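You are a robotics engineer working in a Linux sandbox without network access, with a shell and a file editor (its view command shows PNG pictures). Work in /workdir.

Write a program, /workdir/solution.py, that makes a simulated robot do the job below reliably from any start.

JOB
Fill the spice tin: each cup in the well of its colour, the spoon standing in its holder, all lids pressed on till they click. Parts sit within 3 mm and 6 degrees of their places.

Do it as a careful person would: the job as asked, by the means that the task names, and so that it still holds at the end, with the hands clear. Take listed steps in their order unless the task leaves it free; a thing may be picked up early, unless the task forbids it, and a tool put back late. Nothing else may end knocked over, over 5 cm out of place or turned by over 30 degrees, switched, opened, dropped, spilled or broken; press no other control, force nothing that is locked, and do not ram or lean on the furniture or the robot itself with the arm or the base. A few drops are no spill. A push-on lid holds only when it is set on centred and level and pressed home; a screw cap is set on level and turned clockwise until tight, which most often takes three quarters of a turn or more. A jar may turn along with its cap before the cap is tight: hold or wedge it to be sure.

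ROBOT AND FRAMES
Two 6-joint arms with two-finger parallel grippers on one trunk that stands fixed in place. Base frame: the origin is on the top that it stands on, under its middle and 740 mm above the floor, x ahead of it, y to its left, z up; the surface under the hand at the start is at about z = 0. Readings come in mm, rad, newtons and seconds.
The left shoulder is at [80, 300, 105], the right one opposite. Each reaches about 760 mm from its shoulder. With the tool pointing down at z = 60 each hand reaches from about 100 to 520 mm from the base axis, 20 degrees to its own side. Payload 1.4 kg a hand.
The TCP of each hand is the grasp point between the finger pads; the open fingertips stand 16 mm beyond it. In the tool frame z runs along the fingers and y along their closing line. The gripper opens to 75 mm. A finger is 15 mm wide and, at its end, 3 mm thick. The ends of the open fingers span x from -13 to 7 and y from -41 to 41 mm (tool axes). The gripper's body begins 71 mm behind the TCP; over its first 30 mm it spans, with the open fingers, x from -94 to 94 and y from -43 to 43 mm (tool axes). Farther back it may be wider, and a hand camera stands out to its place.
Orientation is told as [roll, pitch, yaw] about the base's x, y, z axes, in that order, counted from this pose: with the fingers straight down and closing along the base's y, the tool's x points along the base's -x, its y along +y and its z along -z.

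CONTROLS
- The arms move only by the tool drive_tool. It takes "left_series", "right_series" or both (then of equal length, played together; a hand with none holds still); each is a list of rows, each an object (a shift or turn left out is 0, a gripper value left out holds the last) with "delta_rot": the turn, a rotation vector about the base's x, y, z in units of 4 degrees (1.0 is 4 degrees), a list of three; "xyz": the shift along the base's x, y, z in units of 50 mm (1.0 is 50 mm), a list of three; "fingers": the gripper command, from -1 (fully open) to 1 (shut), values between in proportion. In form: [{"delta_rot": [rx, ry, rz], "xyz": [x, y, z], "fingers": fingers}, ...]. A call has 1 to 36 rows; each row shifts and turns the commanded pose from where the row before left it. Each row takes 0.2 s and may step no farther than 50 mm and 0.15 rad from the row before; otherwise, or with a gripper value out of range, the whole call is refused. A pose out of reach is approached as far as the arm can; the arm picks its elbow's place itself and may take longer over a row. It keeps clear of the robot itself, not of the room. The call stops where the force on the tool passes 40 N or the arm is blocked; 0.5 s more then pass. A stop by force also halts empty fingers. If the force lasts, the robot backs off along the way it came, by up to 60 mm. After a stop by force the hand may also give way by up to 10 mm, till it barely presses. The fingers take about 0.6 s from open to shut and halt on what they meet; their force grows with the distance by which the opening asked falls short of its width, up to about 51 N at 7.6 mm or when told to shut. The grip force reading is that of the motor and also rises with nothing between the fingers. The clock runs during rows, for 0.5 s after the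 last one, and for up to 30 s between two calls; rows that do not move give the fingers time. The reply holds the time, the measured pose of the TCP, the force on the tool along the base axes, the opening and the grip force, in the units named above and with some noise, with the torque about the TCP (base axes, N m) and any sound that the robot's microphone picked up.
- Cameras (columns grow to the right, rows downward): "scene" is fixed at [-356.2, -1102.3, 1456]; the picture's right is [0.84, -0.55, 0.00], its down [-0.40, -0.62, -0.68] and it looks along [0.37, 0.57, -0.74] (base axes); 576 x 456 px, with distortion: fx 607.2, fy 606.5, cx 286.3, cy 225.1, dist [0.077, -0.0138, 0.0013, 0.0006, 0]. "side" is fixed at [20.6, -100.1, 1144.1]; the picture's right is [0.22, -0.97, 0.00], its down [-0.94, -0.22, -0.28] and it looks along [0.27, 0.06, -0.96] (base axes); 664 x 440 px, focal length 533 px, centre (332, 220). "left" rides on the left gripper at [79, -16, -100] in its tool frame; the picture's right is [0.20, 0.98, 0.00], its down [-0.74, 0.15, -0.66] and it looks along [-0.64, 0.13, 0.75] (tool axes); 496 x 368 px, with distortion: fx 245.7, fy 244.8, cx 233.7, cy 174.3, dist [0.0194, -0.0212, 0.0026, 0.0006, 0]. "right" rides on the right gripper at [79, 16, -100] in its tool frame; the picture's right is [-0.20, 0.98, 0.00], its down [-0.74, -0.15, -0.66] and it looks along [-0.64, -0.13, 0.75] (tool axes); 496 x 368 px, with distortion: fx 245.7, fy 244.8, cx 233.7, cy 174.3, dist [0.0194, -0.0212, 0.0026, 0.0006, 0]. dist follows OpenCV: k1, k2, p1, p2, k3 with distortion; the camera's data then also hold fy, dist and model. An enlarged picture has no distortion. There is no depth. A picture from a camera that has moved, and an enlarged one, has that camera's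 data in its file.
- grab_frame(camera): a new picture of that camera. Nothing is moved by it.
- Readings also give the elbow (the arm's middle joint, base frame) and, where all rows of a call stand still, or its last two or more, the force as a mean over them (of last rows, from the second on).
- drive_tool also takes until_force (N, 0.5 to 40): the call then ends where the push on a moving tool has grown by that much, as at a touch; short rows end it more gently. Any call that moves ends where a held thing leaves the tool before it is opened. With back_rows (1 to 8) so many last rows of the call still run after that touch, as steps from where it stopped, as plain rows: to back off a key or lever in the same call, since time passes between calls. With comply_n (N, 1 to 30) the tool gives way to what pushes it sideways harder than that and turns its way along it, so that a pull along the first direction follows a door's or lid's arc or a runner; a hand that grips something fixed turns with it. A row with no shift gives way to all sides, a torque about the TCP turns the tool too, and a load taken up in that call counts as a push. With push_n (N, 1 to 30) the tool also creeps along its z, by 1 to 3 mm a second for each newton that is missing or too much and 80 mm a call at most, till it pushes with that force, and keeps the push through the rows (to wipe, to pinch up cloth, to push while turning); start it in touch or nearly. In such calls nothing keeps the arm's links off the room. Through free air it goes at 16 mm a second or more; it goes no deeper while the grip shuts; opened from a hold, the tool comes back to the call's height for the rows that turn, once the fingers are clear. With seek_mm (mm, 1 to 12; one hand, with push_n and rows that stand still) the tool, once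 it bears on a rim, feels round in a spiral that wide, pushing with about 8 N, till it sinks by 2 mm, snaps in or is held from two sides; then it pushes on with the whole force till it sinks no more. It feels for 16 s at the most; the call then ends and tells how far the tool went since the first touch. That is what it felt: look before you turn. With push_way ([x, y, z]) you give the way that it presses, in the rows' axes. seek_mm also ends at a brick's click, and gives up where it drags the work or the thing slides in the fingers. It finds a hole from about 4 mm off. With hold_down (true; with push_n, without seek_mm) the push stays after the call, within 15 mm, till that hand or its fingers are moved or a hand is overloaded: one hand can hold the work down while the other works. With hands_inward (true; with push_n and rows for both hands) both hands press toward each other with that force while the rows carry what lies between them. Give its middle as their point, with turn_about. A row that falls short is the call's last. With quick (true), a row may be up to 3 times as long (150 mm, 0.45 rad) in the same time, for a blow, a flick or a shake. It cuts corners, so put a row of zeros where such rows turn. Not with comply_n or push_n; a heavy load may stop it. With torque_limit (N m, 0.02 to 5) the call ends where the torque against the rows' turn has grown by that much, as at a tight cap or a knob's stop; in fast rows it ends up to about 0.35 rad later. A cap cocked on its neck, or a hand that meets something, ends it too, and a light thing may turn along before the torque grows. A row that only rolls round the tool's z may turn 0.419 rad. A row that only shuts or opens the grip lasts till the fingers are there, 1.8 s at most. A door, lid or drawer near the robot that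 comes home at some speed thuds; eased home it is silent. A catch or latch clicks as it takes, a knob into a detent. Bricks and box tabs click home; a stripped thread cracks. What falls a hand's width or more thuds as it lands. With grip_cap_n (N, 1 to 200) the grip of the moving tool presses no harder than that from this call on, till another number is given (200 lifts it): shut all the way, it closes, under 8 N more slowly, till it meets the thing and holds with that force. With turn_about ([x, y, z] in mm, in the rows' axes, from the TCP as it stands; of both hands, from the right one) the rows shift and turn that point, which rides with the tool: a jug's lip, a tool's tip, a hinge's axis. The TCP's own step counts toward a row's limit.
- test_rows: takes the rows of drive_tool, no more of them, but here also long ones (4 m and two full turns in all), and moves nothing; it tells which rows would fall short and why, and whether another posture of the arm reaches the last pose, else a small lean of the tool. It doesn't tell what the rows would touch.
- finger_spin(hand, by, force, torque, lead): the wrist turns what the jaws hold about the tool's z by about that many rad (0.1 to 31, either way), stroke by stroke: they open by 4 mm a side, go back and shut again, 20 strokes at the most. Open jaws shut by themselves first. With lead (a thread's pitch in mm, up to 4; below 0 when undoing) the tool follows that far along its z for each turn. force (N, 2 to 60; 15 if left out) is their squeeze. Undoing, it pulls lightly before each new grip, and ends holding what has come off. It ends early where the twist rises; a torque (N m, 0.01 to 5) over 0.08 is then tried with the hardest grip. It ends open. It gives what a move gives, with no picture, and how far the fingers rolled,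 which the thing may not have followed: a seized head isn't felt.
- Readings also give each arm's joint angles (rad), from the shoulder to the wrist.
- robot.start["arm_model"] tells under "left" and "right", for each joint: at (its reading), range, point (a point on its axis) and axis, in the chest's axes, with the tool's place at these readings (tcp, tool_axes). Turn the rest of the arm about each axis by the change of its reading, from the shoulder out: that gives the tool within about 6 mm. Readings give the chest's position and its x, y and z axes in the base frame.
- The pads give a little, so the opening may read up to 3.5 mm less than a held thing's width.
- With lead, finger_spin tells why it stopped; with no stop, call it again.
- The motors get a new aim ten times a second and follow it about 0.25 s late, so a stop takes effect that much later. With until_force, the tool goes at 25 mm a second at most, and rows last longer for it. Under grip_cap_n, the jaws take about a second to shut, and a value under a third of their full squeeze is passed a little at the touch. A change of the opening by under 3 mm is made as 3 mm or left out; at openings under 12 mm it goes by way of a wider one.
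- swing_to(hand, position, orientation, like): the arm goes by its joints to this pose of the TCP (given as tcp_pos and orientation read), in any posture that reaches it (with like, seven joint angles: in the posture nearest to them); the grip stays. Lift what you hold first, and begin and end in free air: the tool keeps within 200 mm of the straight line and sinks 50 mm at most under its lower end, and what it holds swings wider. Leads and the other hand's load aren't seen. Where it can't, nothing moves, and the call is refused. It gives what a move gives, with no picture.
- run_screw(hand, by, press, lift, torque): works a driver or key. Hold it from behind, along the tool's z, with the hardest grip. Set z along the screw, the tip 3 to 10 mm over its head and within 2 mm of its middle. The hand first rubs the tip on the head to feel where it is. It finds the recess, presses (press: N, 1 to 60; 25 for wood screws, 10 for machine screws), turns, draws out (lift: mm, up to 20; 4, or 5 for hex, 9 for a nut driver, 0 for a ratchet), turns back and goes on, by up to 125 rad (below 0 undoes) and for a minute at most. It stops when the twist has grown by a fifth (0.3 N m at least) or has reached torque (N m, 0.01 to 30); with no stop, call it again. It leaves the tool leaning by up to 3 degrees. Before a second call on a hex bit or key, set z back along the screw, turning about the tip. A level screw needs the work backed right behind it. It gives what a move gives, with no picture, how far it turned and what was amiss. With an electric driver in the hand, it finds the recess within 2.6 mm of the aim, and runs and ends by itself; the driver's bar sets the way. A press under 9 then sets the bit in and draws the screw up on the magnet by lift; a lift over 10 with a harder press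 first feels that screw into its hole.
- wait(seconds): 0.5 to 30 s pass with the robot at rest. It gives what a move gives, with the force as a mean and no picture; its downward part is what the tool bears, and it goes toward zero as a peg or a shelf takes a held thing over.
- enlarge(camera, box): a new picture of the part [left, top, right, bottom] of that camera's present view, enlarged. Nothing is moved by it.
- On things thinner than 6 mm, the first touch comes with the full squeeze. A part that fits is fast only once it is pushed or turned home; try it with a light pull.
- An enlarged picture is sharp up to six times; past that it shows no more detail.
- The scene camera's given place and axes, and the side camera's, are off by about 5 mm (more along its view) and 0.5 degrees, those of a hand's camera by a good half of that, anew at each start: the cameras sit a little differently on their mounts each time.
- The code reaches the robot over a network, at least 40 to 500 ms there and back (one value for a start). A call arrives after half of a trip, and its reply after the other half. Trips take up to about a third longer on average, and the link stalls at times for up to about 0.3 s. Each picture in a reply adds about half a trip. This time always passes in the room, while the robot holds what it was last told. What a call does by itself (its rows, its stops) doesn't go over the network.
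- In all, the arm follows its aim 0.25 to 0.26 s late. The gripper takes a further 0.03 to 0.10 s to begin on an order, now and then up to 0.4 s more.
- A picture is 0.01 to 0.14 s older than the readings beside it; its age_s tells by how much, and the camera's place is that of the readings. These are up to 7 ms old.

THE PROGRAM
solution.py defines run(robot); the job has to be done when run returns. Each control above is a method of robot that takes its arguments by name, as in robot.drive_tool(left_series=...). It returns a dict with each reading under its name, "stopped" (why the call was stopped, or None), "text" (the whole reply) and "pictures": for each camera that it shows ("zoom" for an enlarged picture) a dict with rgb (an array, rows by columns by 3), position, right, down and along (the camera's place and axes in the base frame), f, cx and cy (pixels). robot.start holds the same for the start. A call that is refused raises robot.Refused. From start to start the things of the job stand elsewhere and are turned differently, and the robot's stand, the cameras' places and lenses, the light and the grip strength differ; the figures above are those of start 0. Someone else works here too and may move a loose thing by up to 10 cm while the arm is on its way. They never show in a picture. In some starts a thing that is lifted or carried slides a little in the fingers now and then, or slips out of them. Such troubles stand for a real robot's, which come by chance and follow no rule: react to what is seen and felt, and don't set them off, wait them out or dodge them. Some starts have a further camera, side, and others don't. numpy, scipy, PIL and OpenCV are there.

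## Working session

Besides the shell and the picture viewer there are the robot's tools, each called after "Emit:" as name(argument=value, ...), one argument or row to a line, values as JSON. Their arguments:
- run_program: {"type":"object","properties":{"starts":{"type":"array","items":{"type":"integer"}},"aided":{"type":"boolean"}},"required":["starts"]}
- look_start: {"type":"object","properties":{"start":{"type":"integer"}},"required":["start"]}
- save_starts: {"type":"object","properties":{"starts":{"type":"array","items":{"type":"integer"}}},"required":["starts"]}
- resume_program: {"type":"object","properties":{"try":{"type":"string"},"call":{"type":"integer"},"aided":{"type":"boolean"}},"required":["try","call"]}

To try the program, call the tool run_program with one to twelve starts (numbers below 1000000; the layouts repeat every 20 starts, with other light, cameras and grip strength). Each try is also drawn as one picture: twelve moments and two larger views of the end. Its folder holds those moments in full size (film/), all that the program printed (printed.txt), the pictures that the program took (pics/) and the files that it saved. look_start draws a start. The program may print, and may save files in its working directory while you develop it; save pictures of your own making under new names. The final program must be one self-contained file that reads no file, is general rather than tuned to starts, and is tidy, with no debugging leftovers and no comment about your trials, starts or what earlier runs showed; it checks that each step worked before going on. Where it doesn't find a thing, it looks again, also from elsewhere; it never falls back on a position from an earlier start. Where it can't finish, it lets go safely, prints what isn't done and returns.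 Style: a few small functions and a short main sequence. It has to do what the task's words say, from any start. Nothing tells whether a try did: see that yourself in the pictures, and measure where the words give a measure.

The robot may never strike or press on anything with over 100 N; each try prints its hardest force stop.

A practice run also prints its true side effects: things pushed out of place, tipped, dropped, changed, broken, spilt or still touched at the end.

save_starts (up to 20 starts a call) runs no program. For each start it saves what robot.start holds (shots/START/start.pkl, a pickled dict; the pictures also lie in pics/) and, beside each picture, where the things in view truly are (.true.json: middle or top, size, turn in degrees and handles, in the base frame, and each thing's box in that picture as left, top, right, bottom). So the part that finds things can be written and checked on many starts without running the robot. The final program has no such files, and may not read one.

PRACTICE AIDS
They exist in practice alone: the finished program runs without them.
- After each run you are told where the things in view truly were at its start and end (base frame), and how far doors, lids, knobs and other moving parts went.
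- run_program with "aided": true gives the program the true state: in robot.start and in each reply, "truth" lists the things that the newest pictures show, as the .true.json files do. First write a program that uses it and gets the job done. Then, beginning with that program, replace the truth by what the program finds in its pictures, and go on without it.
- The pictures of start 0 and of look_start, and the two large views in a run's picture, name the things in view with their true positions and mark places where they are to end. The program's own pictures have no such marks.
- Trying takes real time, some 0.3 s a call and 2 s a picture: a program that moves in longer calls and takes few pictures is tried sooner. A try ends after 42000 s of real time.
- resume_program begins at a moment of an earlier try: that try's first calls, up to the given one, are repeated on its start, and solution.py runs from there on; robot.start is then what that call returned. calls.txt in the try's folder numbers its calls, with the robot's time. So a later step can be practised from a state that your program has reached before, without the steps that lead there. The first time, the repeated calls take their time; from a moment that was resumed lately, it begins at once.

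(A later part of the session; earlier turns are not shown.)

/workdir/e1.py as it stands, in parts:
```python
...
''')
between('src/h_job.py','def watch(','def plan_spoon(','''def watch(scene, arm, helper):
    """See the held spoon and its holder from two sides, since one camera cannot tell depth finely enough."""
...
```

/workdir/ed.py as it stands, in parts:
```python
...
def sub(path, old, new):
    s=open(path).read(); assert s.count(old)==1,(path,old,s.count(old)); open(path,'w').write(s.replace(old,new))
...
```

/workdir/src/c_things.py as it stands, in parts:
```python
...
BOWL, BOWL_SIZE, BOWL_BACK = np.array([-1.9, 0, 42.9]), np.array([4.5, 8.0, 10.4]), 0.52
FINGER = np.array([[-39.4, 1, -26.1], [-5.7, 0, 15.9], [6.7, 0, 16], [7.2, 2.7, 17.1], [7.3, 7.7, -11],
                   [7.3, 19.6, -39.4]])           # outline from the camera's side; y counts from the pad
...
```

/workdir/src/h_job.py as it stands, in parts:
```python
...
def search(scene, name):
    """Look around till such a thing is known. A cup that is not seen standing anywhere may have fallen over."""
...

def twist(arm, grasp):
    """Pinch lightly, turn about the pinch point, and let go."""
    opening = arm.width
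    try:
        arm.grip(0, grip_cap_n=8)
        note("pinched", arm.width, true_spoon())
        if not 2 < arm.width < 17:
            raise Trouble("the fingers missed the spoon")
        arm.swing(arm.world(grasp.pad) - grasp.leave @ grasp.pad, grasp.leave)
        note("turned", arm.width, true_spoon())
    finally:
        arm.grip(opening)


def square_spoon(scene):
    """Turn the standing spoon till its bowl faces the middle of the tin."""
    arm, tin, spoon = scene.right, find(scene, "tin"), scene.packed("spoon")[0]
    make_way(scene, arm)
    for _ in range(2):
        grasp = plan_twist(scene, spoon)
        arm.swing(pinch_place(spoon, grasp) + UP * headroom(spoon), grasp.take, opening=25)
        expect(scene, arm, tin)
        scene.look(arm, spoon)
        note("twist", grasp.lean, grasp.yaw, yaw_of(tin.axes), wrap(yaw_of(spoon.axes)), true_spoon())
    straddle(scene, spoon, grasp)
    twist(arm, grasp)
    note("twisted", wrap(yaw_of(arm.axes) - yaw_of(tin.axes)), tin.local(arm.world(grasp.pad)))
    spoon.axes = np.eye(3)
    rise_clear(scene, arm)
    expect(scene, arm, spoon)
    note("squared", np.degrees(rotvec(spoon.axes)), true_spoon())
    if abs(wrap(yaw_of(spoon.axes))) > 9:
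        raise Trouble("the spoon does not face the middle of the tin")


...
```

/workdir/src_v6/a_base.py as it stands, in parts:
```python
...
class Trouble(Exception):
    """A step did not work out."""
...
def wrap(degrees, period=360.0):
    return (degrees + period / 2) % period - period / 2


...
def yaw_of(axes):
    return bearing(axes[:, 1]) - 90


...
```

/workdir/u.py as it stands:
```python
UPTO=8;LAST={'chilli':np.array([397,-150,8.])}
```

View /workdir/pics/m1.jpg

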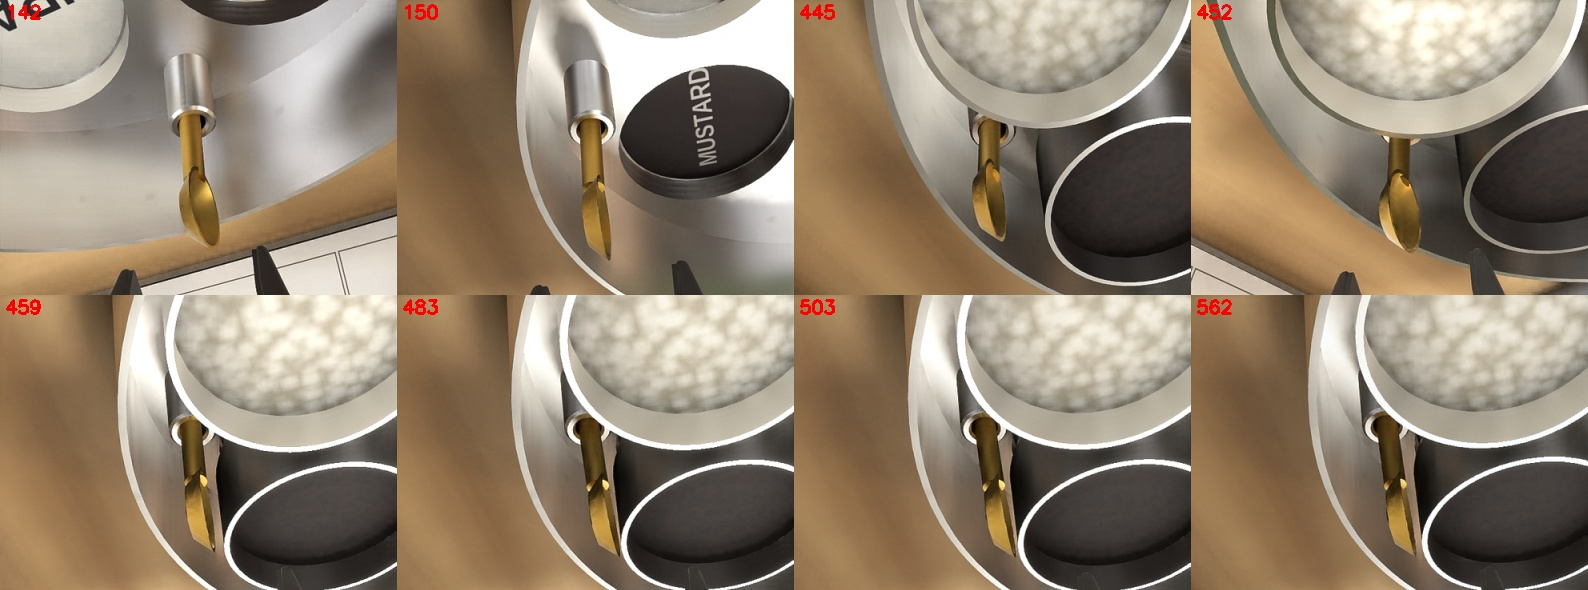

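View /workdir/pics/m.jpg

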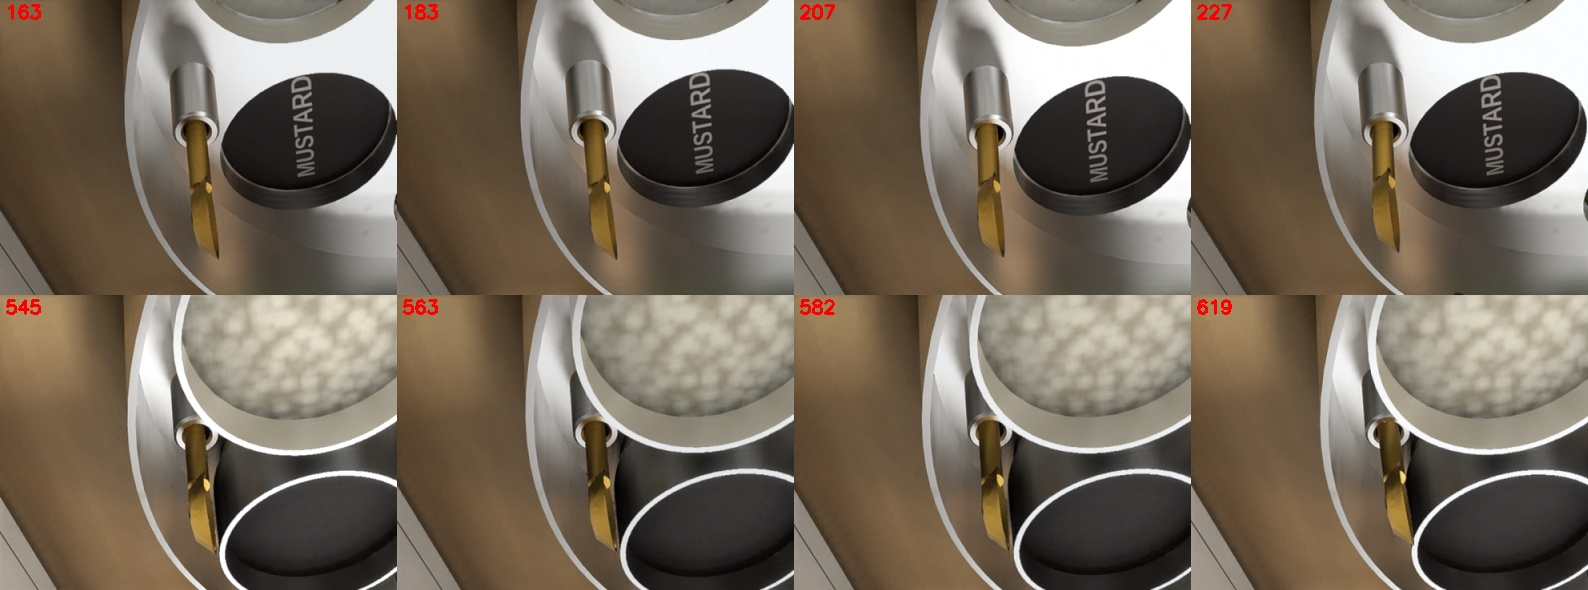

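```bash
cd /workdir && grep -h "pinched\|^turned\| turned \|squared\| twist " runs/055_*/printed.txt runs/049_*/printed.txt runs/048_*/printed.txt 2>/dev/null | cut -c1-130 | head -20; cat ns.py; cat src/z_dev.py
```

```text
import sys,re,glob
run=glob.glob('runs/'+sys.argv[1].replace('s','_start'))[0];lo,hi=int(sys.argv[2]),int(sys.argv[3]);skip=sys.argv[4].split(',') if len(sys.argv)>4 else ['settled','REPLY','support']
for l in open(run+'/notes.txt'):
    m=re.match(r'\[(\d+)\] (\S+)',l)
    if m and lo<=int(m[1])<=hi and m[2] not in skip: print(l.rstrip()[:130].replace(', ',','))
import pickle
LOG=[]
class Spy:
    """dev only: records every call"""
    def __init__(s,robot): s.r=robot; s.start=robot.start; s.Refused=robot.Refused; s.tag=''; s.scene=None; s.n=0; s.first=0
    def __getattr__(s,name):
        f=getattr(s.r,name)
        def call(**kw):
            r=f(**kw);s.n+=1;SPY[0]=s
            st=snap(s.scene) if name=='grab_frame' and s.scene else None
            LOG.append(dict(name=name,kw=kw,tag=s.tag,r={k:({c:dict(p,rgb=cv2.imencode('.png',p['rgb'])[1]) for c,p in v.items()} if k=='pictures' and v else v) for k,v in r.items()},state=st))
            if r.get('stopped') or (name=='drive_tool' and any(w in r['text'].lower() for w in('click','sound','thud','heard'))): note('REPLY',r.get('stopped'),r.get('heard'))
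            return r
        return call
    def save(s,**extra):
        b=pickle.dumps(dict(log=LOG,start=s.start,first=s.first,**extra))
        for i in range(0,len(b),35000000): open('log%02d.part'%(i//35000000),'wb').write(b[i:i+35000000])
SPY=[None]
def snap(S):
    ix={id(t):i for i,t in enumerate(S.things)}
    def par(t):
        p=t.parent
        return None if p is None else ix[id(p)] if id(p) in ix else (p.parent.side,p.place.copy(),p.axes.copy())
    return dict(spots=set(S.spots),more=[(dict(t.votes),t.proof,t.seated) for t in S.things],gain={a.side:a.gain for a in(S.left,S.right)},things=[(t.name,t.place.copy(),t.axes.copy(),par(t)) for t in S.things],arms={a.side:(a.skew,a.shift,a.mount,a.yaw_doubt,a.slack.copy(),(S.last_look.get(a,[None])[0],a.looked)) for a in(S.left,S.right)},sums={a.side:a.tilt_sums.copy() for a in(S.left,S.right)})
def note(*a):
    t=' '.join(map(str,['[%d]'%(SPY[0].n if SPY[0] else 0),*[np.round(x,1).tolist() if isinstance(x,(np.ndarray,float)) else x for x in a]]))
    if SPY[0]: open('notes.txt','a').write(t+'\n')
    if not SPY[0] or a[0] in('TROUBLE','END'): print(t[:150],flush=True)
def report(t): note("TROUBLE",t[13:])
def restore(S,st):
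    A={'left':S.left,'right':S.right};S.things=[]
    for n,p,a,par in st['things']:
        sh={'tin':TIN,'lid':LID,'big lid':BIG_LID,'spoon':SPOON}.get(n,CUP);S.things.append(Thing(n,sh,p,a) if n!='spoon' else Spoon(n,SPOON if par is not None else SPOON_IN_STAND,p,a))
    for a in A.values(): a.held=None
    S.spots=st.get('spots',set())
    for i,t in enumerate(S.things):
        v,t.proof,t.seated=st['more'][i] if 'more' in st else (0.,2.,isinstance(st['things'][i][3],int))
        t.votes=collections.Counter(v if isinstance(v,dict) else {t.name:5})
    for t,(n,p,a,par) in zip(S.things,st['things']):
        if isinstance(par,int): t.parent=S.things[par]
        elif par: t.parent=Body(par[1],par[2],A[par[0]]);A[par[0]].held=t
    S.tin=next(iter(S.loose('tin')),None)
    for s,a in A.items():
        a.skew,a.shift,a.mount,a.yaw_doubt,a.slack,ll=st['arms'][s];a.place,a.axes=a.read_tcp+a.shift,a.skew@a.read_axes
        S.last_look.pop(a,None)
        if 'gain' in st: a.gain=st['gain'][s]
        a.looked=np.full(6,np.inf) if ll[1] is None else ll[1]
        if ll[0] is not None: S.last_look[a]=(ll[0],{})
        a.tilt_sums=st['sums'][s].copy() if 'sums' in st else np.r_[np.c_[1e3*np.eye(2),np.zeros((2,6)),1e3*rotvec(a.skew)[:2]],1e6*np.eye(8,9)[2:]]
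def begin(robot):
    robot=Spy(robot)
    if 'STATE' in globals(): robot.start={**STATE['start'],**robot.start};robot.n=robot.first=STATE['call']
    S=Scene(robot);robot.scene=S
    if 'STATE' in globals(): restore(S,STATE['state']);S.last_seen.update(globals().get('LAST',{}))
    return robot,S
def true(S,thing):
    T=[l['r'] for l in LOG[-3:] if 'truth' in l['r']]
    if not T: return ''
    T=T[-1]['truth'];tin=[t for t in T if t['name']=='round spice tin']
    if not tin: return ''
    c,A=np.array(tin[0]['centre']),turned(tin[0]['yaw']+90)
    L=sorted([t for t in T if thing.name in t['name'].replace('clear ','') and apart(t['centre'],c)<110],key=lambda t:apart(t['centre'],thing.pose()[0]))[:1]
    return ' '.join('TRUE %s z%g t%s'%(((t['centre']-c)@A)[:2].round(1).tolist(),t['foot_top_z'][0],t.get('tilt')) for t in L)
def true_spoon():
    for l in LOG[::-1][:3]:
        T=l['r'].get('truth') or [];s=[t for t in T if 'spoon' in t['name']];t=[t for t in T if t['name']=='round spice tin']
        if s and t:
            s,t=s[0],t[0];c,A=np.array(t['centre']),turned(t['yaw']+90)
            return 'TRUE yaw %d tilt %s at %s z%g tin %s %g'%(wrap(s['yaw']-t['yaw']),s.get('tilt'),((s['centre']-c)@A)[:2].round(1).tolist(),s['foot_top_z'][0],t['centre'][:2],t['yaw'])
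    return ''
```

```bash
cd /workdir && python - <<'E'
import glob,re
for f in sorted(glob.glob('runs/055_*/notes.txt')+glob.glob('runs/049_*/notes.txt')+glob.glob('runs/054_*/notes.txt')):
    cur=''
    for l in open(f):
        m=re.match(r'\[(\d+)\] (twist|pinched|turned|squared) (.*)',l)
        if not m: continue
        t=re.search(r'TRUE yaw (-?\d+)',l);t=t[1] if t else '?'
        w=m[3].split(' TRUE')[0]
        if m[2]=='twist':
            a=w.split();cur='across%4d est%5s true%4s'%(float(a[1])-float(a[2]),a[3],t)
        elif m[2] in('pinched','turned'): cur+=' | w%5s y%4s'%(w.strip(),t)
        else: print(f[5:17],cur,'| est',w.strip(),'true',t)
E
```

```text
049_start300 across   0 est 53.8 true  52 | w 14.6 y  54 | w 14.6 y   0 | est [-1.0, -2.0, -1.2] true 0
049_start302 across   0 est 64.1 true  63 | w 14.5 y  65 | w 14.5 y   1 | est [-0.3, -1.6, -2.2] true 1
049_start302 across  89 est -5.3 true  -7 | w  4.5 y -30 | w  4.5 y   0 | est [1.5, -0.1, 2.9] true 0
049_start306 across  90 est-88.3 true -91 | w  4.5 y-105 | w  4.5 y  -1 | est [0.5, 1.5, -2.8] true -1
049_start306 across  90 est -6.5 true  -8 | w  4.5 y -23 | w  4.5 y   0 | est [-0.7, 0.2, 2.3] true 0
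049_start318 across   0 est 55.4 true  59 | w 14.8 y  55 | w 14.8 y   0 | est [0.8, 3.6, -5.7] true 0
049_start318 across  89 est -7.6 true  -9 | w  4.8 y -24 | w  4.8 y   0 | est [1.3, 1.7, -1.1] true 0
054_start414 across   0 est 60.3 true  64 | w 14.4 y  63 | w 14.4 y   1 | est [0.4, 2.2, 0.2] true 1
054_start414 across  89 est-13.8 true -16 | w  4.7 y -31 | w  4.7 y  -2 | est [0.6, 1.0, -4.5] true -2
054_start422 across   0 est 50.4 true  51 | w 14.5 y  51 | w 14.5 y   1 | est [-1.8, 4.4, -0.3] true 1
054_start422 across  89 est -3.5 true  -3 | w  4.6 y -18 | w  4.6 y   0 | est [4.3, 0.4, -4.1] true 0
055_start422 across   0 est 67.4 true  62 | w 14.5 y  64 | w 14.5 y  -3 | est [1.2, 1.1, -0.6] true -4
055_start422 across  89 est -9.7 true  -9 | w  4.6 y -25 | w  4.6 y   1 | est [-0.1, -0.7, -0.5] true 1
055_start430 across  90 est-92.6 true -94 | w  4.7 y-108 | w  4.7 y   1 | est [-2.0, 2.2, 0.4] true 2
055_start430 across  89 est -7.2 true  13 | w  4.7 y  -3 | w  4.7 y   0 | est [1.2, -0.4, -10.7] true 0
055_start430 across  91 est -0.7 true   0 | w  4.7 y -14 | w  4.7 y   2 | est [0.2, 0.2, -0.7] true 2
055_start431 across   0 est 64.0 true  64 | w 14.5 y  64 | w 14.5 y   1 | est [1.0, -2.2, 0.0] true 1
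055_start431 across  89 est-14.0 true -17 | w  4.6 y -28 | w  4.6 y  -1 | est [-0.5, -2.3, -0.0] true -1
055_start432 across   0 est 64.9 true  63 | w 14.9 y  64 | w 14.9 y   0 | est [-0.1, 1.8, -0.3] true 0
055_start432 across  89 est -7.5 true  -7 | w  4.6 y -24 | w  4.6 y  -1 | est [0.6, 0.5, 30.6] true 0
055_start432 across  89 est  0.5 true   0 | w  4.6 y -14 | w  4.6 y  -1 | est [0.8, -1.3, 10.2] true 0
055_start432 across  91 est  1.0 true   0 | w  4.6 y   5 | w  4.6 y   0 | est [1.9, 0.5, -0.3] true 0
055_start433 across  90 est 27.1 true  27 | w  4.8 y  -2 | w  4.8 y   0 | est [2.1, 1.3, -0.2] true 0
055_start433 across  89 est-13.5 true -15 | w  4.8 y -27 | w  4.8 y  -1 | est [0.3, 0.8, -0.7] true -1
055_start434 across   0 est 64.2 true  64 | w 14.6 y  65 | w 14.6 y   1 | est [0.8, -0.8, -0.1] true 1
055_start434 across  89 est -9.6 true  -9 | w  4.6 y -25 | w  4.6 y  -1 | est [1.2, 0.4, -1.4] true 0
055_start435 across   0 est 66.7 true  61 | w 14.6 y  66 | w 14.6 y   0 | est [2.6, 1.5, -0.1] true -1
055_start435 across  89 est-16.1 true -16 | w  4.8 y -33 | w  4.8 y   0 | est [-0.4, 0.8, -0.2] true 0
055_start436 across   0 est 59.2 true  58 | w 14.7 y  59 | w 14.7 y   0 | est [2.4, 0.8, -0.4] true 0
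055_start436 across  89 est -5.9 true  -7 | w  4.6 y -19 | w  4.6 y   0 | est [0.9, -0.3, 8.9] true 0
055_start437 across   0 est 71.9 true  70 | w 14.7 y  71 | w 14.7 y   0 | est [0.7, -3.2, -0.1] true 0
055_start437 across  89 est -3.0 true  -5 | w  4.5 y -17 | w  4.5 y  -1 | est [1.0, -0.5, 0.5] true -1
055_start438 across   0 est 65.7 true  66 | w 14.6 y  64 | w 14.6 y  -1 | est [2.5, 2.7, -0.3] true -1
055_start438 across  90 est-13.6 true -14 | w  4.7 y -27 | w  4.7 y   0 | est [0.5, -1.2, 0.0] true 0
```

```bash
cd /workdir && python - <<'E'
from ed import sub
p='src/h_job.py'
sub(p,'''def twist(arm, grasp):
    """Pinch lightly, turn about the pinch point, and let go."""''','''def twist(arm, grasp, width):
    """Pinch lightly, turn about the pinch point, and let go. The opening tells how the bowl lies in the pinch."""''')
sub(p,'''        if not 2 < arm.width < 17:
            raise Trouble("the fingers missed the spoon")''','''        if abs(arm.width - width) > 2.5:
            raise Trouble("the spoon's bowl is not in line with the fingers")''')
sub(p,'''    twist(arm, grasp)
''','''    twist(arm, grasp, np.abs(grasp.leave[:, 1] @ tin.axes) @ BOWL_PINCHED)
''')
sub(p,'''    if abs(wrap(yaw_of(spoon.axes))) > 9:
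''','''    if abs(wrap(yaw_of(spoon.axes))) > 45:          # the pinch is finer than the picture, but can be a quarter turn off
''')
sub('src/c_things.py','''FINGER = np.array(''','''BOWL_PINCHED = np.array([4.6, 14.6, 0])           # the fingers' opening across its faces and across its edges
FINGER = np.array(''')
E
cat src/g_handle.py src/b_arm.py; cat x5.py x12.py build.sh mkstate.py
```

```text
# ---------------------------------------------------------------- planning a grasp

LEANS = ((10, 15, 20), (25,), (30,), (35,))      # of the fingers; the first are preferred
ANY_LEAN = sum(LEANS, ()) + (5,)
# How near the robot lets the left TCP come to its base, by the turn of the hand from pointing away from it.
NEAREST = (-45, -30, -15, 0, 15, 30, 45, 70), (128, 165, 182, 182, 150, 102, 116, 136)
# A thing's way from start to goal: the yaw that it asks for, if any, the fingers' lean, the pinch point in the
# tool frame, and the tool's axes at both ends.
Grasp = collections.namedtuple("Grasp", "arm start goal yaw lean pad take leave")


def hand_points(arm, opening):
    """Points on the outside of the fingers, the palm and the camera, in the tool frame."""
    z = np.array([16.5, 12, 8, 4, 0, -5, -11, -20, -30, -40])
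    far, thick = -5.7 - 0.8 * (16 - z), np.interp(-z, -FINGER[3:, 2], FINGER[3:, 1])
    finger = np.vstack([np.c_[7.3 + part * (far - 7.3), thick * share, z]
                        for part, share in ((0, 0), (0, 1), (0.5, 1), (1, 0.7))])
    corners = np.array(list(itertools.product((-1, 0, 1), repeat=3)))
    camera = [79, -16 if arm.side == "left" else 16, -100] + 14 * corners
    return np.vstack(both_fingers(finger, opening) + [camera, [0, 0, -80] + corners * [40, 45, 15]])


def room_to_robot(scene, arm, tcp, axes, lean):
    """How far the TCP stays outside the zones that the robot keeps clear round itself."""
    turn = wrap(yaw_of(axes) - bearing(tcp - arm.chain.base))
    nearest = np.interp(turn if arm is scene.left else -turn, *NEAREST) * (0.9 + lean / 100)
    return min(apart(tcp, arm.chain.base) - nearest, apart(tcp, scene.other(arm).chain.base) - 150)


def best_axes(scene, arm, thing, foot, lean, pad, opening, enough, yaw=None):
    """The reachable way to hold the thing at `foot` that leaves the hand most room, and that room.

    The fingers lean away from the arm's base or across that way; given `yaw`, roughly toward that."""
    if apart(foot, arm.chain.base) > 450 + 5 * lean:
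        return None, -np.inf
    pinch, hand, options = foot + UP * thing.grip.height, hand_points(arm, opening) - pad, []
    near = [each for each in scene.things
            if each is not thing and apart(each.pose()[0], foot) < 170 + each.shape.radius]
    pressing = 45 * (foot[2] > 30)          # to press on a lid, the hand is told to go nearer to the base
    for turn in range(-90, 91, 6) if yaw is None else range(-36, 37, 6):
        axes = tool_axes(turn + (bearing(foot - arm.chain.base) if yaw is None else yaw), lean)
        points = pinch + hand @ axes.T
        room = min([each.gap(points) for each in near]
                   + [points[:, 2].min() + 10, np.linalg.norm(points[:, :2], axis=1).min() - 80, enough,
                      room_to_robot(scene, arm, pinch - axes @ pad, axes, lean) - pressing])
        options.append((room - abs(turn) / 50, room, axes))
    for _, room, axes in sorted(options, key=lambda option: -option[0])[:20]:
        tcp = pinch - axes @ pad
        if all(arm.reaches(tcp + UP * rise, axes) for rise in (thing.grip.carry + 8 - foot[2], 0)):
            return axes, room
    return None, -np.inf


def plan_grasp(scene, arm, thing, start, goal, leans, yaw=None):
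    """How the arm can take the thing at `start` and set it down at `goal`; None if it cannot."""
    pads, plans = thing.grip.pads, []
    for lean, (x, z) in itertools.product(leans, pads):
        pad = np.array([x, 0, z])
        leave, room = best_axes(scene, arm, thing, goal, lean, pad, thing.grip.width + 5, 6)
        take, space = best_axes(scene, arm, thing, start, lean, pad, open_for(thing), 12, yaw)
        score = min(room, space / 2) - abs(lean - leans[0]) / 6 - pads.index((x, z)) / 3
        if room > 0.5 and space > (0.5 if thing.parent else 3):
            plans.append((score, Grasp(arm, start, goal, yaw, lean, pad, take, leave)))
            if score > 4:
                break
    return max(plans, key=lambda plan: plan[0], default=(0, None))[1]


def open_for(thing):
    """How wide the fingers open round it. Between the cups in the tin there is little room."""
    return min(thing.grip.width + (6 if thing.shape is CUP and isinstance(thing.parent, Thing) else 26), FULL_OPEN)


def room_at(scene, thing, place):
    """How far the thing would be from all others, if it stood there."""
    return min(apart(place, each.place) - each.shape.radius - thing.shape.radius
               for each in scene.loose() if each is not thing)


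def free_spots(scene, thing):
    return [np.array(spot) for spot in scene.spots if room_at(scene, thing, spot) > 8]


# ---------------------------------------------------------------- handling

def park(scene, arm):
    place = np.array([300.0, 420.0 if arm is scene.left else -450.0, 140.0])
    if np.linalg.norm(arm.place - place) > 30:
        arm.swing(place, tool_axes(0, 10))


def make_way(scene, arm):
    park(scene, scene.other(arm))


def expect(scene, arm, thing):
    """Look closely, and make sure that the thing is there and is what it seemed to be."""
    name = thing.name
    if thing not in scene.look(arm, thing):
        if thing in scene.things:
            scene.forget(thing)
        raise Trouble(f"the {name} is not to be seen")
    if thing.name != name:
        raise Trouble(f"what seemed to be {name} is {thing.name}")


def holds(arm, thing):
    return -4 < arm.width - thing.grip.width < 3


def pinch_place(thing, grasp):
    """Where the TCP is when it pinches the thing."""
    return thing.pose()[0] + UP * thing.grip.height - grasp.take @ grasp.pad


def headroom(thing):
    """How far over its pinch the hand hovers."""
    return thing.grip.carry - thing.pose()[0][2]


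def hover(scene, thing, grasp):
    """Come over the thing, look, and plan the grasp anew, till the plan stays the same."""
    arm, leans = grasp.arm, (grasp.lean, grasp.lean + 5, grasp.lean + 10)
    make_way(scene, arm)
    for _ in range(4):
        arm.swing(pinch_place(thing, grasp) + UP * headroom(thing), grasp.take, opening=open_for(thing))
        expect(scene, arm, thing)
        was, grasp = grasp, plan_grasp(scene, arm, thing, thing.pose()[0], grasp.goal, leans, grasp.yaw)
        if grasp is None:
            break
        note("hover", thing.name, grasp.start - was.start, grasp.lean, arm.shift)
        if apart(grasp.start, was.start) < 15 and np.linalg.norm(rotvec(grasp.take @ was.take.T)) < 0.25:
            return grasp
    raise Trouble(f"the {thing.name} is not where the {arm.side} hand can take it")


def straddle(scene, thing, grasp):
    """Bring the open fingers down on both sides of the thing."""
    arm = grasp.arm

    def miss():
        return (arm.place - pinch_place(thing, grasp)) @ turned(yaw_of(arm.axes))

    for _ in range(5):
        arm.land(pinch_place(thing, grasp) + UP * 18, grasp.take, headroom(thing) - 28)
        expect(scene, arm, thing)
        note("over", thing.name, miss(), arm.shift[2])
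        if apart(thing.pose()[0], grasp.start) > 20:
            raise Trouble(f"the {thing.name} is not where it was")
        if (np.abs(miss()[:2]) < [1.8, 2.5]).all():
            break
    arm.lift(-miss()[2])
    note("down", miss())
    if np.linalg.norm(miss()) > 3.5:
        arm.settle(pinch_place(thing, grasp), grasp.take, headroom(thing) - 10, 1.5)
    if miss()[2] > 4:
        raise Trouble(f"the fingers do not come down round the {thing.name}")


def shut_on(arm, thing):
    """Shut the fingers on the thing; if anything is amiss, open them again."""
    try:
        arm.grip(0, grip_cap_n=30 if thing.shape is CUP else 200)
        if not holds(arm, thing):
            raise Trouble(f"the fingers missed the {thing.name}")
    except Trouble:
        arm.grip(open_for(thing))
        raise


def pick(scene, thing, grasp):
    arm, grasp = grasp.arm, hover(scene, thing, grasp)
    straddle(scene, thing, grasp)
    shut_on(arm, thing)
    hold(thing, grasp)
    scene.look(arm, thing)
    note("gripped", arm.width, thing.parent.place - grasp.pad, np.degrees(rotvec(thing.parent.axes)))
    arm.lift(headroom(thing))
    check_hold(scene, arm)
    note("lifted", thing.parent.place - grasp.pad, np.degrees(rotvec(thing.parent.axes)))


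def hold(thing, grasp):
    """From now on the thing rides between the arm's fingers."""
    arm = grasp.arm
    pinch = Body(arm.local(thing.world(UP * thing.grip.height)), parent=arm)
    thing.attach(pinch)
    pinch.place[1] = 0
    pinch.axes = rot(np.cross(thing.axes[:, 2], thing.axes[:, 2] * [1, 0, 1]))
    if isinstance(thing, Spoon):         # the pinch turns its bowl flat to the pads
        thing.shape, thing.axes = SPOON, thing.axes @ turned(wrap(yaw_of(arm.axes) + 90 - yaw_of(thing.pose()[1]), 180))
    arm.held, arm.grasp, arm.clicked = thing, grasp, False


def check_hold(scene, arm, target=None):
    """Look, and make sure that the held thing is still held, and that its target shows."""
    seen = scene.look(arm, target and arm.held)
    if arm.held not in seen or not holds(arm, arm.held):
        raise Trouble(f"the {arm.held.name} is no longer held properly")
    if target and target not in seen:
        scene.forget(target)
        raise Trouble(f"the {target.name} is not where it was")


def holding_pose(arm, foot, axes):
    """The tool pose, close to `axes`, in which the held thing stands upright on `foot`."""
    place, own = arm.held.pose()
    axes = rot(np.cross(axes @ arm.axes.T @ own[:, 2], UP)) @ axes
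    return foot - axes @ arm.local(place), axes


def carry(arm, goal, axes):
    arm.swing(*holding_pose(arm, at_height(goal, arm.held.grip.carry + 3), axes))


def let_go(arm, parent, opening):
    arm.grip(opening)
    arm.held.attach(parent)
    arm.held = None


def rise_clear(scene, arm):
    """Raise the hand above all that stands about."""
    top = max([60] + [thing.pose()[0][2] + thing.shape.height for thing in scene.packed()])
    lacking = top + 19 - arm.world(hand_points(arm, arm.width))[:, 2].min()
    if lacking > 3:
        arm.lift(lacking)


def set_down(scene, arm, foot, axes):
    """Stand the held thing on a tray or on the table, at about `foot`."""
    thing = arm.held
    carry(arm, foot, axes)
    scene.look(arm)
    places = [foot + [x, y, 0] for x, y in itertools.product(range(-12, 13, 3), repeat=2)]
    foot = max(places, key=lambda place: min(room_at(scene, thing, place), 14) - apart(place, foot) / 10)
    if room_at(scene, thing, foot) < 4:
        raise Trouble(f"there is no room for the {thing.name}")
    arm.land(*holding_pose(arm, foot - 3 * UP, axes), thing.grip.carry - foot[2])
    let_go(arm, None, open_for(thing))
    thing.place, thing.axes = at_height(thing.place, foot[2]), turned(yaw_of(thing.axes))
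    rise_clear(scene, arm)
    expect(scene, arm, thing)


def put_away(scene, arm):
    """Stand the held thing where it came from, or on the nearest free spot."""
    thing, grasp = arm.held, arm.grasp
    make_way(scene, arm)
    spots = free_spots(scene, thing) + [grasp.start] * (room_at(scene, thing, grasp.start) > 4)
    for spot in sorted(spots, key=lambda spot: apart(spot, grasp.start)):
        axes, room = best_axes(scene, arm, thing, spot, grasp.lean, grasp.pad, open_for(thing), 12, yaw_of(grasp.take))
        if room > 3:
            return set_down(scene, arm, spot, axes)
    raise Trouble(f"there is nowhere to stand the {thing.name}")


def plan_stand_up(scene, cup):
    """The roomiest way to pinch a fallen cup across its mouth."""
    pad, plans = np.array([1, 0, 10]), []
    for arm, turn, lean in itertools.product((scene.right, scene.left), (0, 180), (10, 20, 30)):
        axes = tool_axes(bearing(cup.axes[:, 2]) + turn, lean)
        tcp = cup.place - axes @ pad
        hand = tcp + hand_points(arm, open_for(cup)) @ axes.T
        room = min([each.gap(hand) for each in scene.things if each is not cup]
                   + [room_to_robot(scene, arm, tcp, axes, lean), 12])
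        if room > 0 and all(arm.reaches(tcp + UP * rise, axes) for rise in (0, headroom(cup))):
            plans.append((room, Grasp(arm, cup.place, cup.place, None, lean, pad, axes, axes)))
    if not plans:
        raise Trouble("there is no way to get hold of it")
    return max(plans, key=lambda plan: plan[0])[1]


def stand_up(scene, cup):
    """Lift a fallen cup by a light pinch at its mouth, so that it swings upright, and set it down again."""
    cup.place = at_height(cup.place, 30)
    scene.things.append(cup)
    try:
        for _ in range(2):
            grasp = plan_stand_up(scene, cup)
            arm = grasp.arm
            make_way(scene, arm)
            arm.swing(pinch_place(cup, grasp) + UP * headroom(cup), grasp.take, opening=open_for(cup))
            expect(scene, arm, cup)
            note("fallen", arm.side, cup.place, cup.axes[:, 2], cup.proof)
        straddle(scene, cup, grasp)
        swing_up(arm, cup)
    finally:
        scene.things = [thing for thing in scene.things if thing is not cup]
    arm.lift(80)
    scene.look(arm)


def swing_up(arm, cup):
    arm.grip(0, grip_cap_n=1)


def carry_over(scene, arm, goal):
    carry(arm, goal, arm.grasp.leave)
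    check_hold(scene, arm, scene.tin)
    note("top", arm.held.pose()[0] - goal, np.degrees(arm.held.pose()[1][:2, 2]))


def insert(arm, base, seat, depth, within, look):
    """Lower the held thing on to its seat, a place in the frame of `base` that lies `depth` below its mouth."""
    def miss():
        return arm.held.pose()[0] - base.world(seat)

    aim = arm.held.grip.ahead * heading(yaw_of(arm.grasp.leave))
    for attempt in range(8):
        above = base.world(seat) + aim + UP * (depth + 6)
        arm.settle(*holding_pose(arm, above, arm.grasp.leave), arm.held.grip.carry - above[2], 0.7 * within)
        note("settled", miss())
        look()
        note("mouth", miss(), np.degrees(arm.held.pose()[1][:2, 2]), true(None, arm.held))
        if apart(miss(), aim) < within * (1 + attempt / 6):
            arm.lift(-miss()[2] - 4)
            skid = unit(at_height(miss(), 0))
            look()
            note("sunk", miss(), np.degrees(arm.held.pose()[1][:2, 2]), arm.force, true(None, arm.held))
            if miss()[2] < 0.6 * depth + attempt / 10 and np.hypot(*miss()[:2]) < 3:
                return
            aim = aim - 0.6 * skid
        if arm.clicked:
            return
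    raise Trouble(f"the {arm.held.name} does not go in")


# ---------------------------------------------------------------- the arms

JOINTS = [0, 1, 3, 4, 5, 6]                       # the readings that belong to real joints
PLAY = np.array([7, 18, 18, 13, 11, 11]) / 1000   # rad by which friction holds each joint back
STIFFNESS = np.array([80, 80, 80, 10, 10, 10]) * 1000     # N mm for each rad that a joint lags
FULL_OPEN = 75.0
LEAST_BEND = 0.7                                  # reading of the elbow; the arm is straight at about 0.25


class Chain:
    """Kinematics of one arm."""

    def __init__(self, model, chest):
        self.rest = np.array(model["at"])[JOINTS]
        self.limits = np.array(model["range"])[JOINTS]
        self.points = np.array(model["point"])[JOINTS] + chest
        self.axes = unit(np.array(model["axis"])[JOINTS])
        self.tcp = np.array(model["tcp"]) + chest
        self.tool = Rotation.from_matrix(np.array(model["tool_axes"]).T).as_matrix()
        self.base = self.points[0]

    def forward(self, q):
        """TCP, tool axes and Jacobian (with 200 mm to a rad of turn)."""
        turn, shift, points, axes = np.eye(3), np.zeros(3), [], []
        for point, axis, angle in zip(self.points, self.axes, q - self.rest):
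            points.append(turn @ point + shift)
            axes.append(turn @ axis)
            turn = turn @ rot(axis * angle)
            shift = points[-1] - turn @ point
        tcp, axes = turn @ self.tcp + shift, np.array(axes)
        return tcp, turn @ self.tool, np.vstack([np.cross(axes, tcp - points).T, 200 * axes.T])

    def nearest(self, tcp, axes, q=None, margin=0.0):
        """The joint angles that come nearest to a pose, and whether they reach it."""
        if q is None:
            q = self.rest.copy()
            q[0] = self.axes[0, 2] * np.radians(bearing(tcp - self.base))
        for _ in range(30):
            here, now, jacobian = self.forward(q)
            error = np.r_[tcp - here, 200 * rotvec(axes @ now.T)]
            if np.linalg.norm(error) < 0.02:
                return q, True
            step = np.linalg.solve(jacobian.T @ jacobian + 4 * np.eye(6), jacobian.T @ error)
            q = np.clip(q + step / max(1, 2 * np.abs(step).max()),
                        self.limits[:, 0] + margin, self.limits[:, 1] - margin)
        return q, False


class Arm(Body):
    """One arm. Its pose is that of the TCP: the readings, corrected by what its camera has seen."""

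    def __init__(self, robot, side):
        super().__init__(np.zeros(3))
        self.robot, self.side = robot, side
        self.chain = Chain(robot.start["arm_model"][side], np.array(robot.start["chest position"]))
        self.skew, self.shift = np.eye(3), np.zeros(3)   # true pose against the readings
        self.mount = np.zeros(3)                         # true place of the camera against the given one
        self.gain = np.ones(3, np.float32)               # white balance of the camera
        self.slack = np.zeros(6)                         # command minus joint angle
        self.way, self.lead = np.ones(6), PLAY           # how the joints ran in the last landing
        self.yaw_doubt = 0.05 ** 2                       # variance of the skew about z
        self.tilt_sums = np.eye(8, 9) / 4                # normal equations for the skew about x and y
        self.looked = np.full(6, np.inf)                 # the joint angles at its last look
        self.held, self.grasp = None, None               # what it holds, and how
        self.clicked = False                             # whether a lid has clicked since it last took something
        self.read(robot.start)

    def read(self, reply):
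        self.read_tcp = np.array(reply[self.side + "_tcp_pos"])
        self.read_axes = Rotation.from_euler("xyz", reply[self.side + "_orientation"]).as_matrix() @ DOWN
        self.place, self.axes = self.read_tcp + self.shift, self.skew @ self.read_axes
        self.width = reply[self.side + "_grip_width"]
        self.force = np.array(reply[self.side + "_contact_force"])
        coarse = np.array(reply[self.side + "_joint angles"])[JOINTS]
        here, _, jacobian = self.chain.forward(coarse)
        self.q = coarse + np.linalg.pinv(jacobian[:3]) @ (self.read_tcp - here)

    def moved(self):
        return np.abs(self.q - self.looked).max()

    def tilt_rows(self):
        """How a lean of the arm's base and an offset of each joint would tilt the hand about x and y."""
        return np.c_[np.eye(2), self.chain.forward(self.q)[2][3:5] / 200]

    def foresee(self):
        """Far from the posture of the last look, expect the height as read and the tilt that all looks suggest."""
        usual = self.tilt_rows() @ np.linalg.solve(self.tilt_sums[:, :8], self.tilt_sums[:, 8])
        part = 1 - np.exp(-2 * self.moved())
        self.axes = rot(part * np.r_[usual - rotvec(self.skew)[:2], 0]) @ self.axes
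        self.place = self.place - part * self.shift * UP

    def learn(self, weight):
        """Keep what a fit has changed in the pose as the correction of the readings."""
        self.skew, self.shift = self.axes @ self.read_axes.T, self.place - self.read_tcp
        if self.moved() > 0.15:
            self.tilt_sums += weight * self.tilt_rows().T @ np.c_[self.tilt_rows(), rotvec(self.skew)[:2]]
        self.looked = self.q

    def adjust(self, shift):
        """Take the hand to be elsewhere than was thought."""
        self.place, self.shift = self.place + shift, self.shift + shift

    def nearest(self, tcp, axes, near=None, margin=0.0):
        return self.chain.nearest(tcp - self.shift, self.skew.T @ axes, near, margin)

    def reaches(self, tcp, axes):
        """Whether the pose can be had clear of the joints' limits, and with the elbow bent enough to steer finely."""
        q, reached = self.nearest(tcp, axes, margin=0.07)
        return reached and q[2] > LEAST_BEND

    def solve(self, tcp, axes, near=None):
        q, reached = self.nearest(tcp, axes, near)
        if not reached:
            raise Trouble(f"the {self.side} hand cannot reach {np.round(tcp)}")
        return q

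    def drive(self, commands, opening=None, rest=0, **options):
        """Play joint commands as rows, and keep track of the slack in each joint."""
        command = self.q + self.slack
        last, rows = self.chain.forward(command), []
        for command in commands:
            pose = self.chain.forward(command)
            shift, turn = pose[0] - last[0], rotvec(pose[1] @ last[1].T)
            parts = int(max(np.linalg.norm(shift) / 48, np.linalg.norm(turn) / 0.145)) + 1
            rows += [{"xyz": list(shift / 50 / parts), "delta_rot": list(np.degrees(turn) / 4 / parts)}] * parts
            last = pose
        rows += [{"xyz": [0, 0, 0]}] * rest
        if opening is not None:
            rows = [dict(row, fingers=float(np.clip(1 - 2 * opening / FULL_OPEN, -1, 1))) for row in rows]
        for first in range(0, len(rows), 36):
            try:
                reply = self.robot.drive_tool(**{self.side + "_series": rows[first:first + 36]}, **options)
            except self.robot.Refused as refusal:
                raise Trouble(str(refusal)) from refusal
            self.read(reply)
            self.clicked |= "snap" in str(reply.get("heard"))
            if reply["stopped"]:
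                self.slack = np.zeros(6)
                raise Trouble(reply["stopped"])
        self.slack = command - self.q
        if "out of reach" in reply["text"]:          # the command has stayed where the arm could get to
            self.slack = np.clip(self.slack, -PLAY, PLAY)

    def follow(self, path, **options):
        """Go through joint postures, leading each joint by its friction."""
        commands, last, lead, before = [], self.q, self.slack.copy(), self.q
        for q in path:
            moves = np.abs(q - last) > 0.001
            lead = np.where(moves, np.sign(q - last) * PLAY, lead)
            last = np.where(moves, q, last)
            commands.append(last + lead)
        self.drive(commands, rest=2, **options)
        slid = (np.abs(self.q - before) > 0.01) & (np.abs(self.q - path[-1]) < 0.05)
        self.slack += np.where(slid, 0.3 * (lead - self.slack), 0)

    def swing(self, tcp, axes, **options):
        """Move to a pose in free air, on a straight line as far as the arm's reach allows."""
        goal, path, ends = self.solve(tcp, axes), [self.q], []
        for place, own in ((self.place, self.axes), (tcp, axes)):
            ends.append((wrap(yaw_of(own) - bearing(place - self.chain.base)), turned(-yaw_of(own)) @ own))
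        (twist, lean), (last_twist, last_lean) = ends
        count = int(max(np.linalg.norm(tcp - self.place) / 30, np.abs(goal - self.q).max() / 0.1)) + 2
        for step in range(1, count):
            part = step / count
            place = self.place + part * (tcp - self.place)
            yaw = bearing(place - self.chain.base) + twist + part * (last_twist - twist)
            q, reached = self.nearest(place, turned(yaw) @ rot(part * rotvec(last_lean @ lean.T)) @ lean, path[-1])
            path.append(q if reached else path[-1] + (goal - path[-1]) / (count - step + 1))
        self.follow(path[1:] + [goal], **options)

    def plumb_line(self, tcp, axes, heights):
        """The postures at these heights over a pose, and which joints have a way to run between them."""
        path = np.array([self.nearest(tcp + UP * height, axes, self.q)[0] for height in heights])
        return path, np.abs(path[-1] - path[0]) > 0.0004 * min(abs(heights[-1] - heights[0]), 30)

    def lift(self, height, **options):
        """Go straight up, or down. Joints with hardly any way are left alone, as they would jump."""
        path, runs = self.plumb_line(self.place, self.axes, np.linspace(0, height, int(abs(height) / 9) + 2))
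        way = np.sign(path[-1] - path[0])
        lead = np.where(self.slack * way > 0, way * np.minimum(self.slack * way, 2.5 * PLAY), way * PLAY)
        self.drive([np.where(runs, q + lead, self.q + self.slack) for q in path[1:]], rest=1, **options)

    def land(self, tcp, axes, rise):
        """Come straight down on a pose from `rise` above it. Up there, joints with hardly any way take a run-up."""
        goal = self.solve(tcp, axes, self.q)
        path, runs = self.plumb_line(tcp, axes, np.linspace(rise, 0, int(rise / 9) + 2))
        way = np.where(runs, np.sign(goal - path[0]), 1)
        lead = np.where(way == self.way, self.lead, way * PLAY)
        stays, now = ~runs & (np.abs(goal - self.q) < 0.0012), self.q + self.slack
        if tcp[2] + rise > self.place[2] + 5:
            self.lift(tcp[2] + rise - self.place[2])
        top = np.where(runs, path[0] - way * PLAY, now)
        run_up = [goal - PLAY - 0.03] * 2 + [goal + lead - back for back in (0.02, 0.01, 0, 0)]
        self.drive([np.where(runs | stays, top, q) for q in run_up]
                   + [np.where(stays, now, np.where(runs, q, goal) + lead) for q in path], rest=1)
        if np.linalg.norm(self.place - tcp) > 25:
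            raise Trouble(f"the {self.side} hand does not get to {np.round(tcp)}")
        wanted = lead + 0.4 * np.where(stays, 0, self.slack - lead)
        self.way, self.lead = way, way * np.clip(way * wanted, PLAY / 4, 2 * PLAY)
        self.slack += self.lead - wanted            # what friction cannot explain is a drift of the command

    def settle(self, tcp, axes, rise, within):
        """Land again and again, till the readings show the TCP close to its goal."""
        for attempt in range(5):
            self.land(tcp, axes, rise)
            if apart(self.place, tcp) < within * (1 + attempt / 4) and abs(self.place[2] - tcp[2]) < 2.5:
                return

    def press(self, forces):
        """Press straight down, harder and harder, till something clicks."""
        before = self.q + self.slack
        give = -self.chain.forward(self.q)[2][2] / STIFFNESS
        for force in forces:
            self.drive([before + give * (force - 3), before + give * force], rest=2)
            note("press", force, self.force, self.place)
            if self.clicked:
                break
        self.drive([before + give * force / 2, before])

    def grip(self, opening, **options):
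        self.drive([], opening=opening, rest=4, **options)


def run(robot):
    robot,S=begin(robot)
    try:
        done=[t.name for t in S.packed() if t.seated]+['lid of the '+t.parent.name for t in S.packed('lid') if t.seated]+['survey']*('STATE' in globals())
        steps=job_steps();k=max([i+1 for i,s in enumerate(steps) if s[0][4:].replace(' cup','') in done],default=0);undone=[]
        for s in steps[k:globals().get('UPTO',99)]:
            if not persist(S,*s):
                undone.append(s[0])
                if s[1] is not square_spoon: break
        persist(S,'parking',park_both)
        note('END',undone)
    finally: robot.save()
def tc(arm):
    T=[t for t in arm.robot.grab_frame(camera=arm.side)['truth'] if t['name']==NAME+' cup']
    return T and (T[0]['centre'],T[0]['tilt'])
def swing_up(arm,cup):
    note('TROUBLE','start',arm.place,cup.axes[:,2],tc(arm))
    arm.grip(0,grip_cap_n=1);arm.grip(0);note('TROUBLE','gripped',arm.width,LOG[-1]['r'][arm.side+'_gripper_force'],tc(arm))
    for h in(10,10,10):
        arm.lift(h);note('TROUBLE','lift',arm.place,arm.width,tc(arm))
    arm.robot.wait(seconds=5);note('TROUBLE','wait',tc(arm))
    arm.lift(-21);note('TROUBLE','down',arm.place,tc(arm))
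    arm.grip(75);note('TROUBLE','open',tc(arm))
def run(robot):
    robot,S=begin(robot)
    try:
        for arm in look_around(S,NAME):
            cup=spot_fallen_cup(S.frame(arm),S.loose())
            if cup: attempt('a fallen cup',stand_up,S,cup);break
        note('END',S.known(NAME))
    finally: robot.save()
#!/bin/sh
# build.sh [experiment.py]
cd /workdir && cat src/[a-y]*.py src/z_dev.py "$@" > solution.py && python -c "import ast;ast.parse(open('solution.py').read())" && wc -l solution.py
python undefined.py
"""mkstate.py RUN CALL -> state.py ; resume at CALL (the next call must be a grab_frame)"""
from dev import *
import base64
d=load(f'/workdir/runs/{sys.argv[1]}');n=int(sys.argv[2]);l=d['log'][n-d.get('first',0)]
assert l['state'],l['name']
st=dict(call=n,state=l['state'],start={k:v for k,v in d['start'].items() if k not in('pictures','truth')})
open('/workdir/state.py','w').write('import base64\nSTATE=pickle.loads(base64.b64decode(%r))\n'%base64.b64encode(pickle.dumps(st)))
```

```bash
cd /workdir && echo "NAME='chilli';LAST={'chilli':np.array([336,38,8.])}" > u.py && python mkstate.py 036_start64 356 && ./build.sh state.py u.py x12.py
```

```text
1778 solution.py
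```

Emit:
resume_program(
  try="036_start64",
  call=356,
  aided=true,
)

```text
start 64: the program ran to its end; ended at 675 s after 35 calls; force stops 0; side effects: none; picture: runs/057_start64/film.png
truly, at the start (base frame, mm): round spice tin middle [361.0, -272.0, 25.0], turned -89.0 degrees; little brass spoon middle [447.0, 208.0, 30.0], turned -88.0 degrees; mustard cup middle [250.0, -76.0, 25.0], turned -88.0 degrees; masoor cup middle [246.0, 16.0, 25.0], turned -88.0 degrees; turmeric cup middle [242.0, 108.0, 25.0], turned -88.0 degrees; fennel cup middle [239.0, 200.0, 25.0], turned -88.0 degrees; cumin cup middle [354.0, -72.0, 25.0], turned -88.0 degrees; chilli cup middle [350.0, 20.0, 25.0], turned -88.0 degrees; urad cup middle [346.0, 112.0, 25.0], turned -88.0 degrees; clear cup lid middle [343.0, 204.0, 16.0], turned -88.0 degrees; clear cup lid middle [458.0, -68.0, 16.0], turned -88.0 degrees; clear cup lid middle [454.0, 24.0, 16.0], turned -88.0 degrees; clear cup lid middle [450.0, 116.0, 16.0], turned -88.0 degrees; clear cup lid middle [240.0, -447.0, 16.0], turned -89.0 degrees; clear cup lid middle [344.0, -445.0, 16.0], turned -89.0 degrees; clear cup lid middle [448.0, -442.0, 16.0], turned -89.0 degrees
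truly, at the end (base frame, mm): round spice tin middle [361.0, -272.0, 25.0], turned -89.0 degrees; little brass spoon middle [444.0, -270.0, 38.0], turned -174.0 degrees; mustard cup middle [361.0, -207.0, 32.0], turned -12.0 degrees; masoor cup middle [246.0, 16.0, 25.0], turned -88.0 degrees; turmeric cup middle [360.0, -271.0, 25.0], turned -127.0 degrees; fennel cup middle [239.0, 200.0, 25.0], turned -88.0 degrees; cumin cup middle [358.0, -67.0, 25.0], turned -90.0 degrees; chilli cup middle [321.0, 24.0, 32.0], turned -154.0 degrees; urad cup middle [414.0, -301.0, 25.0], turned -162.0 degrees; clear cup lid middle [343.0, 204.0, 16.0], turned -88.0 degrees; clear cup lid middle [458.0, -67.0, 16.0], turned -88.0 degrees; clear cup lid middle [454.0, 24.0, 16.0], turned -88.0 degrees; clear cup lid middle [450.0, 116.0, 16.0], turned -88.0 degrees; clear cup lid middle [240.0, -447.0, 16.0], turned -89.0 degrees; clear cup lid middle [344.0, -445.0, 16.0], turned -89.0 degrees; clear cup lid middle [448.0, -442.0, 16.0], turned -89.0 degrees
[374] TROUBLE start [333.4, 53.2, 41.3] [0.2, -1.0, -0.0] ([336.0, 38.0, 32.0], 90)
[377] TROUBLE gripped 55.4 5.6 ([334.0, 35.0, 32.0], 83)
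[379] TROUBLE lift [331.9, 51.4, 45.7] 55.4 ([333.0, 33.0, 38.0], 84)
[381] TROUBLE lift [332.3, 51.3, 55.7] 55.4 ([333.0, 33.0, 48.0], 84)
[383] TROUBLE lift [332.9, 51.9, 66.8] 55.4 ([334.0, 34.0, 59.0], 84)
[385] TROUBLE wait ([334.0, 34.0, 59.0], 84)
[387] TROUBLE down [328.6, 47.6, 45.6] ([330.0, 29.0, 38.0], 84)
[389] TROUBLE open ([321.0, 24.0, 32.0], 79)
[391] END []
```

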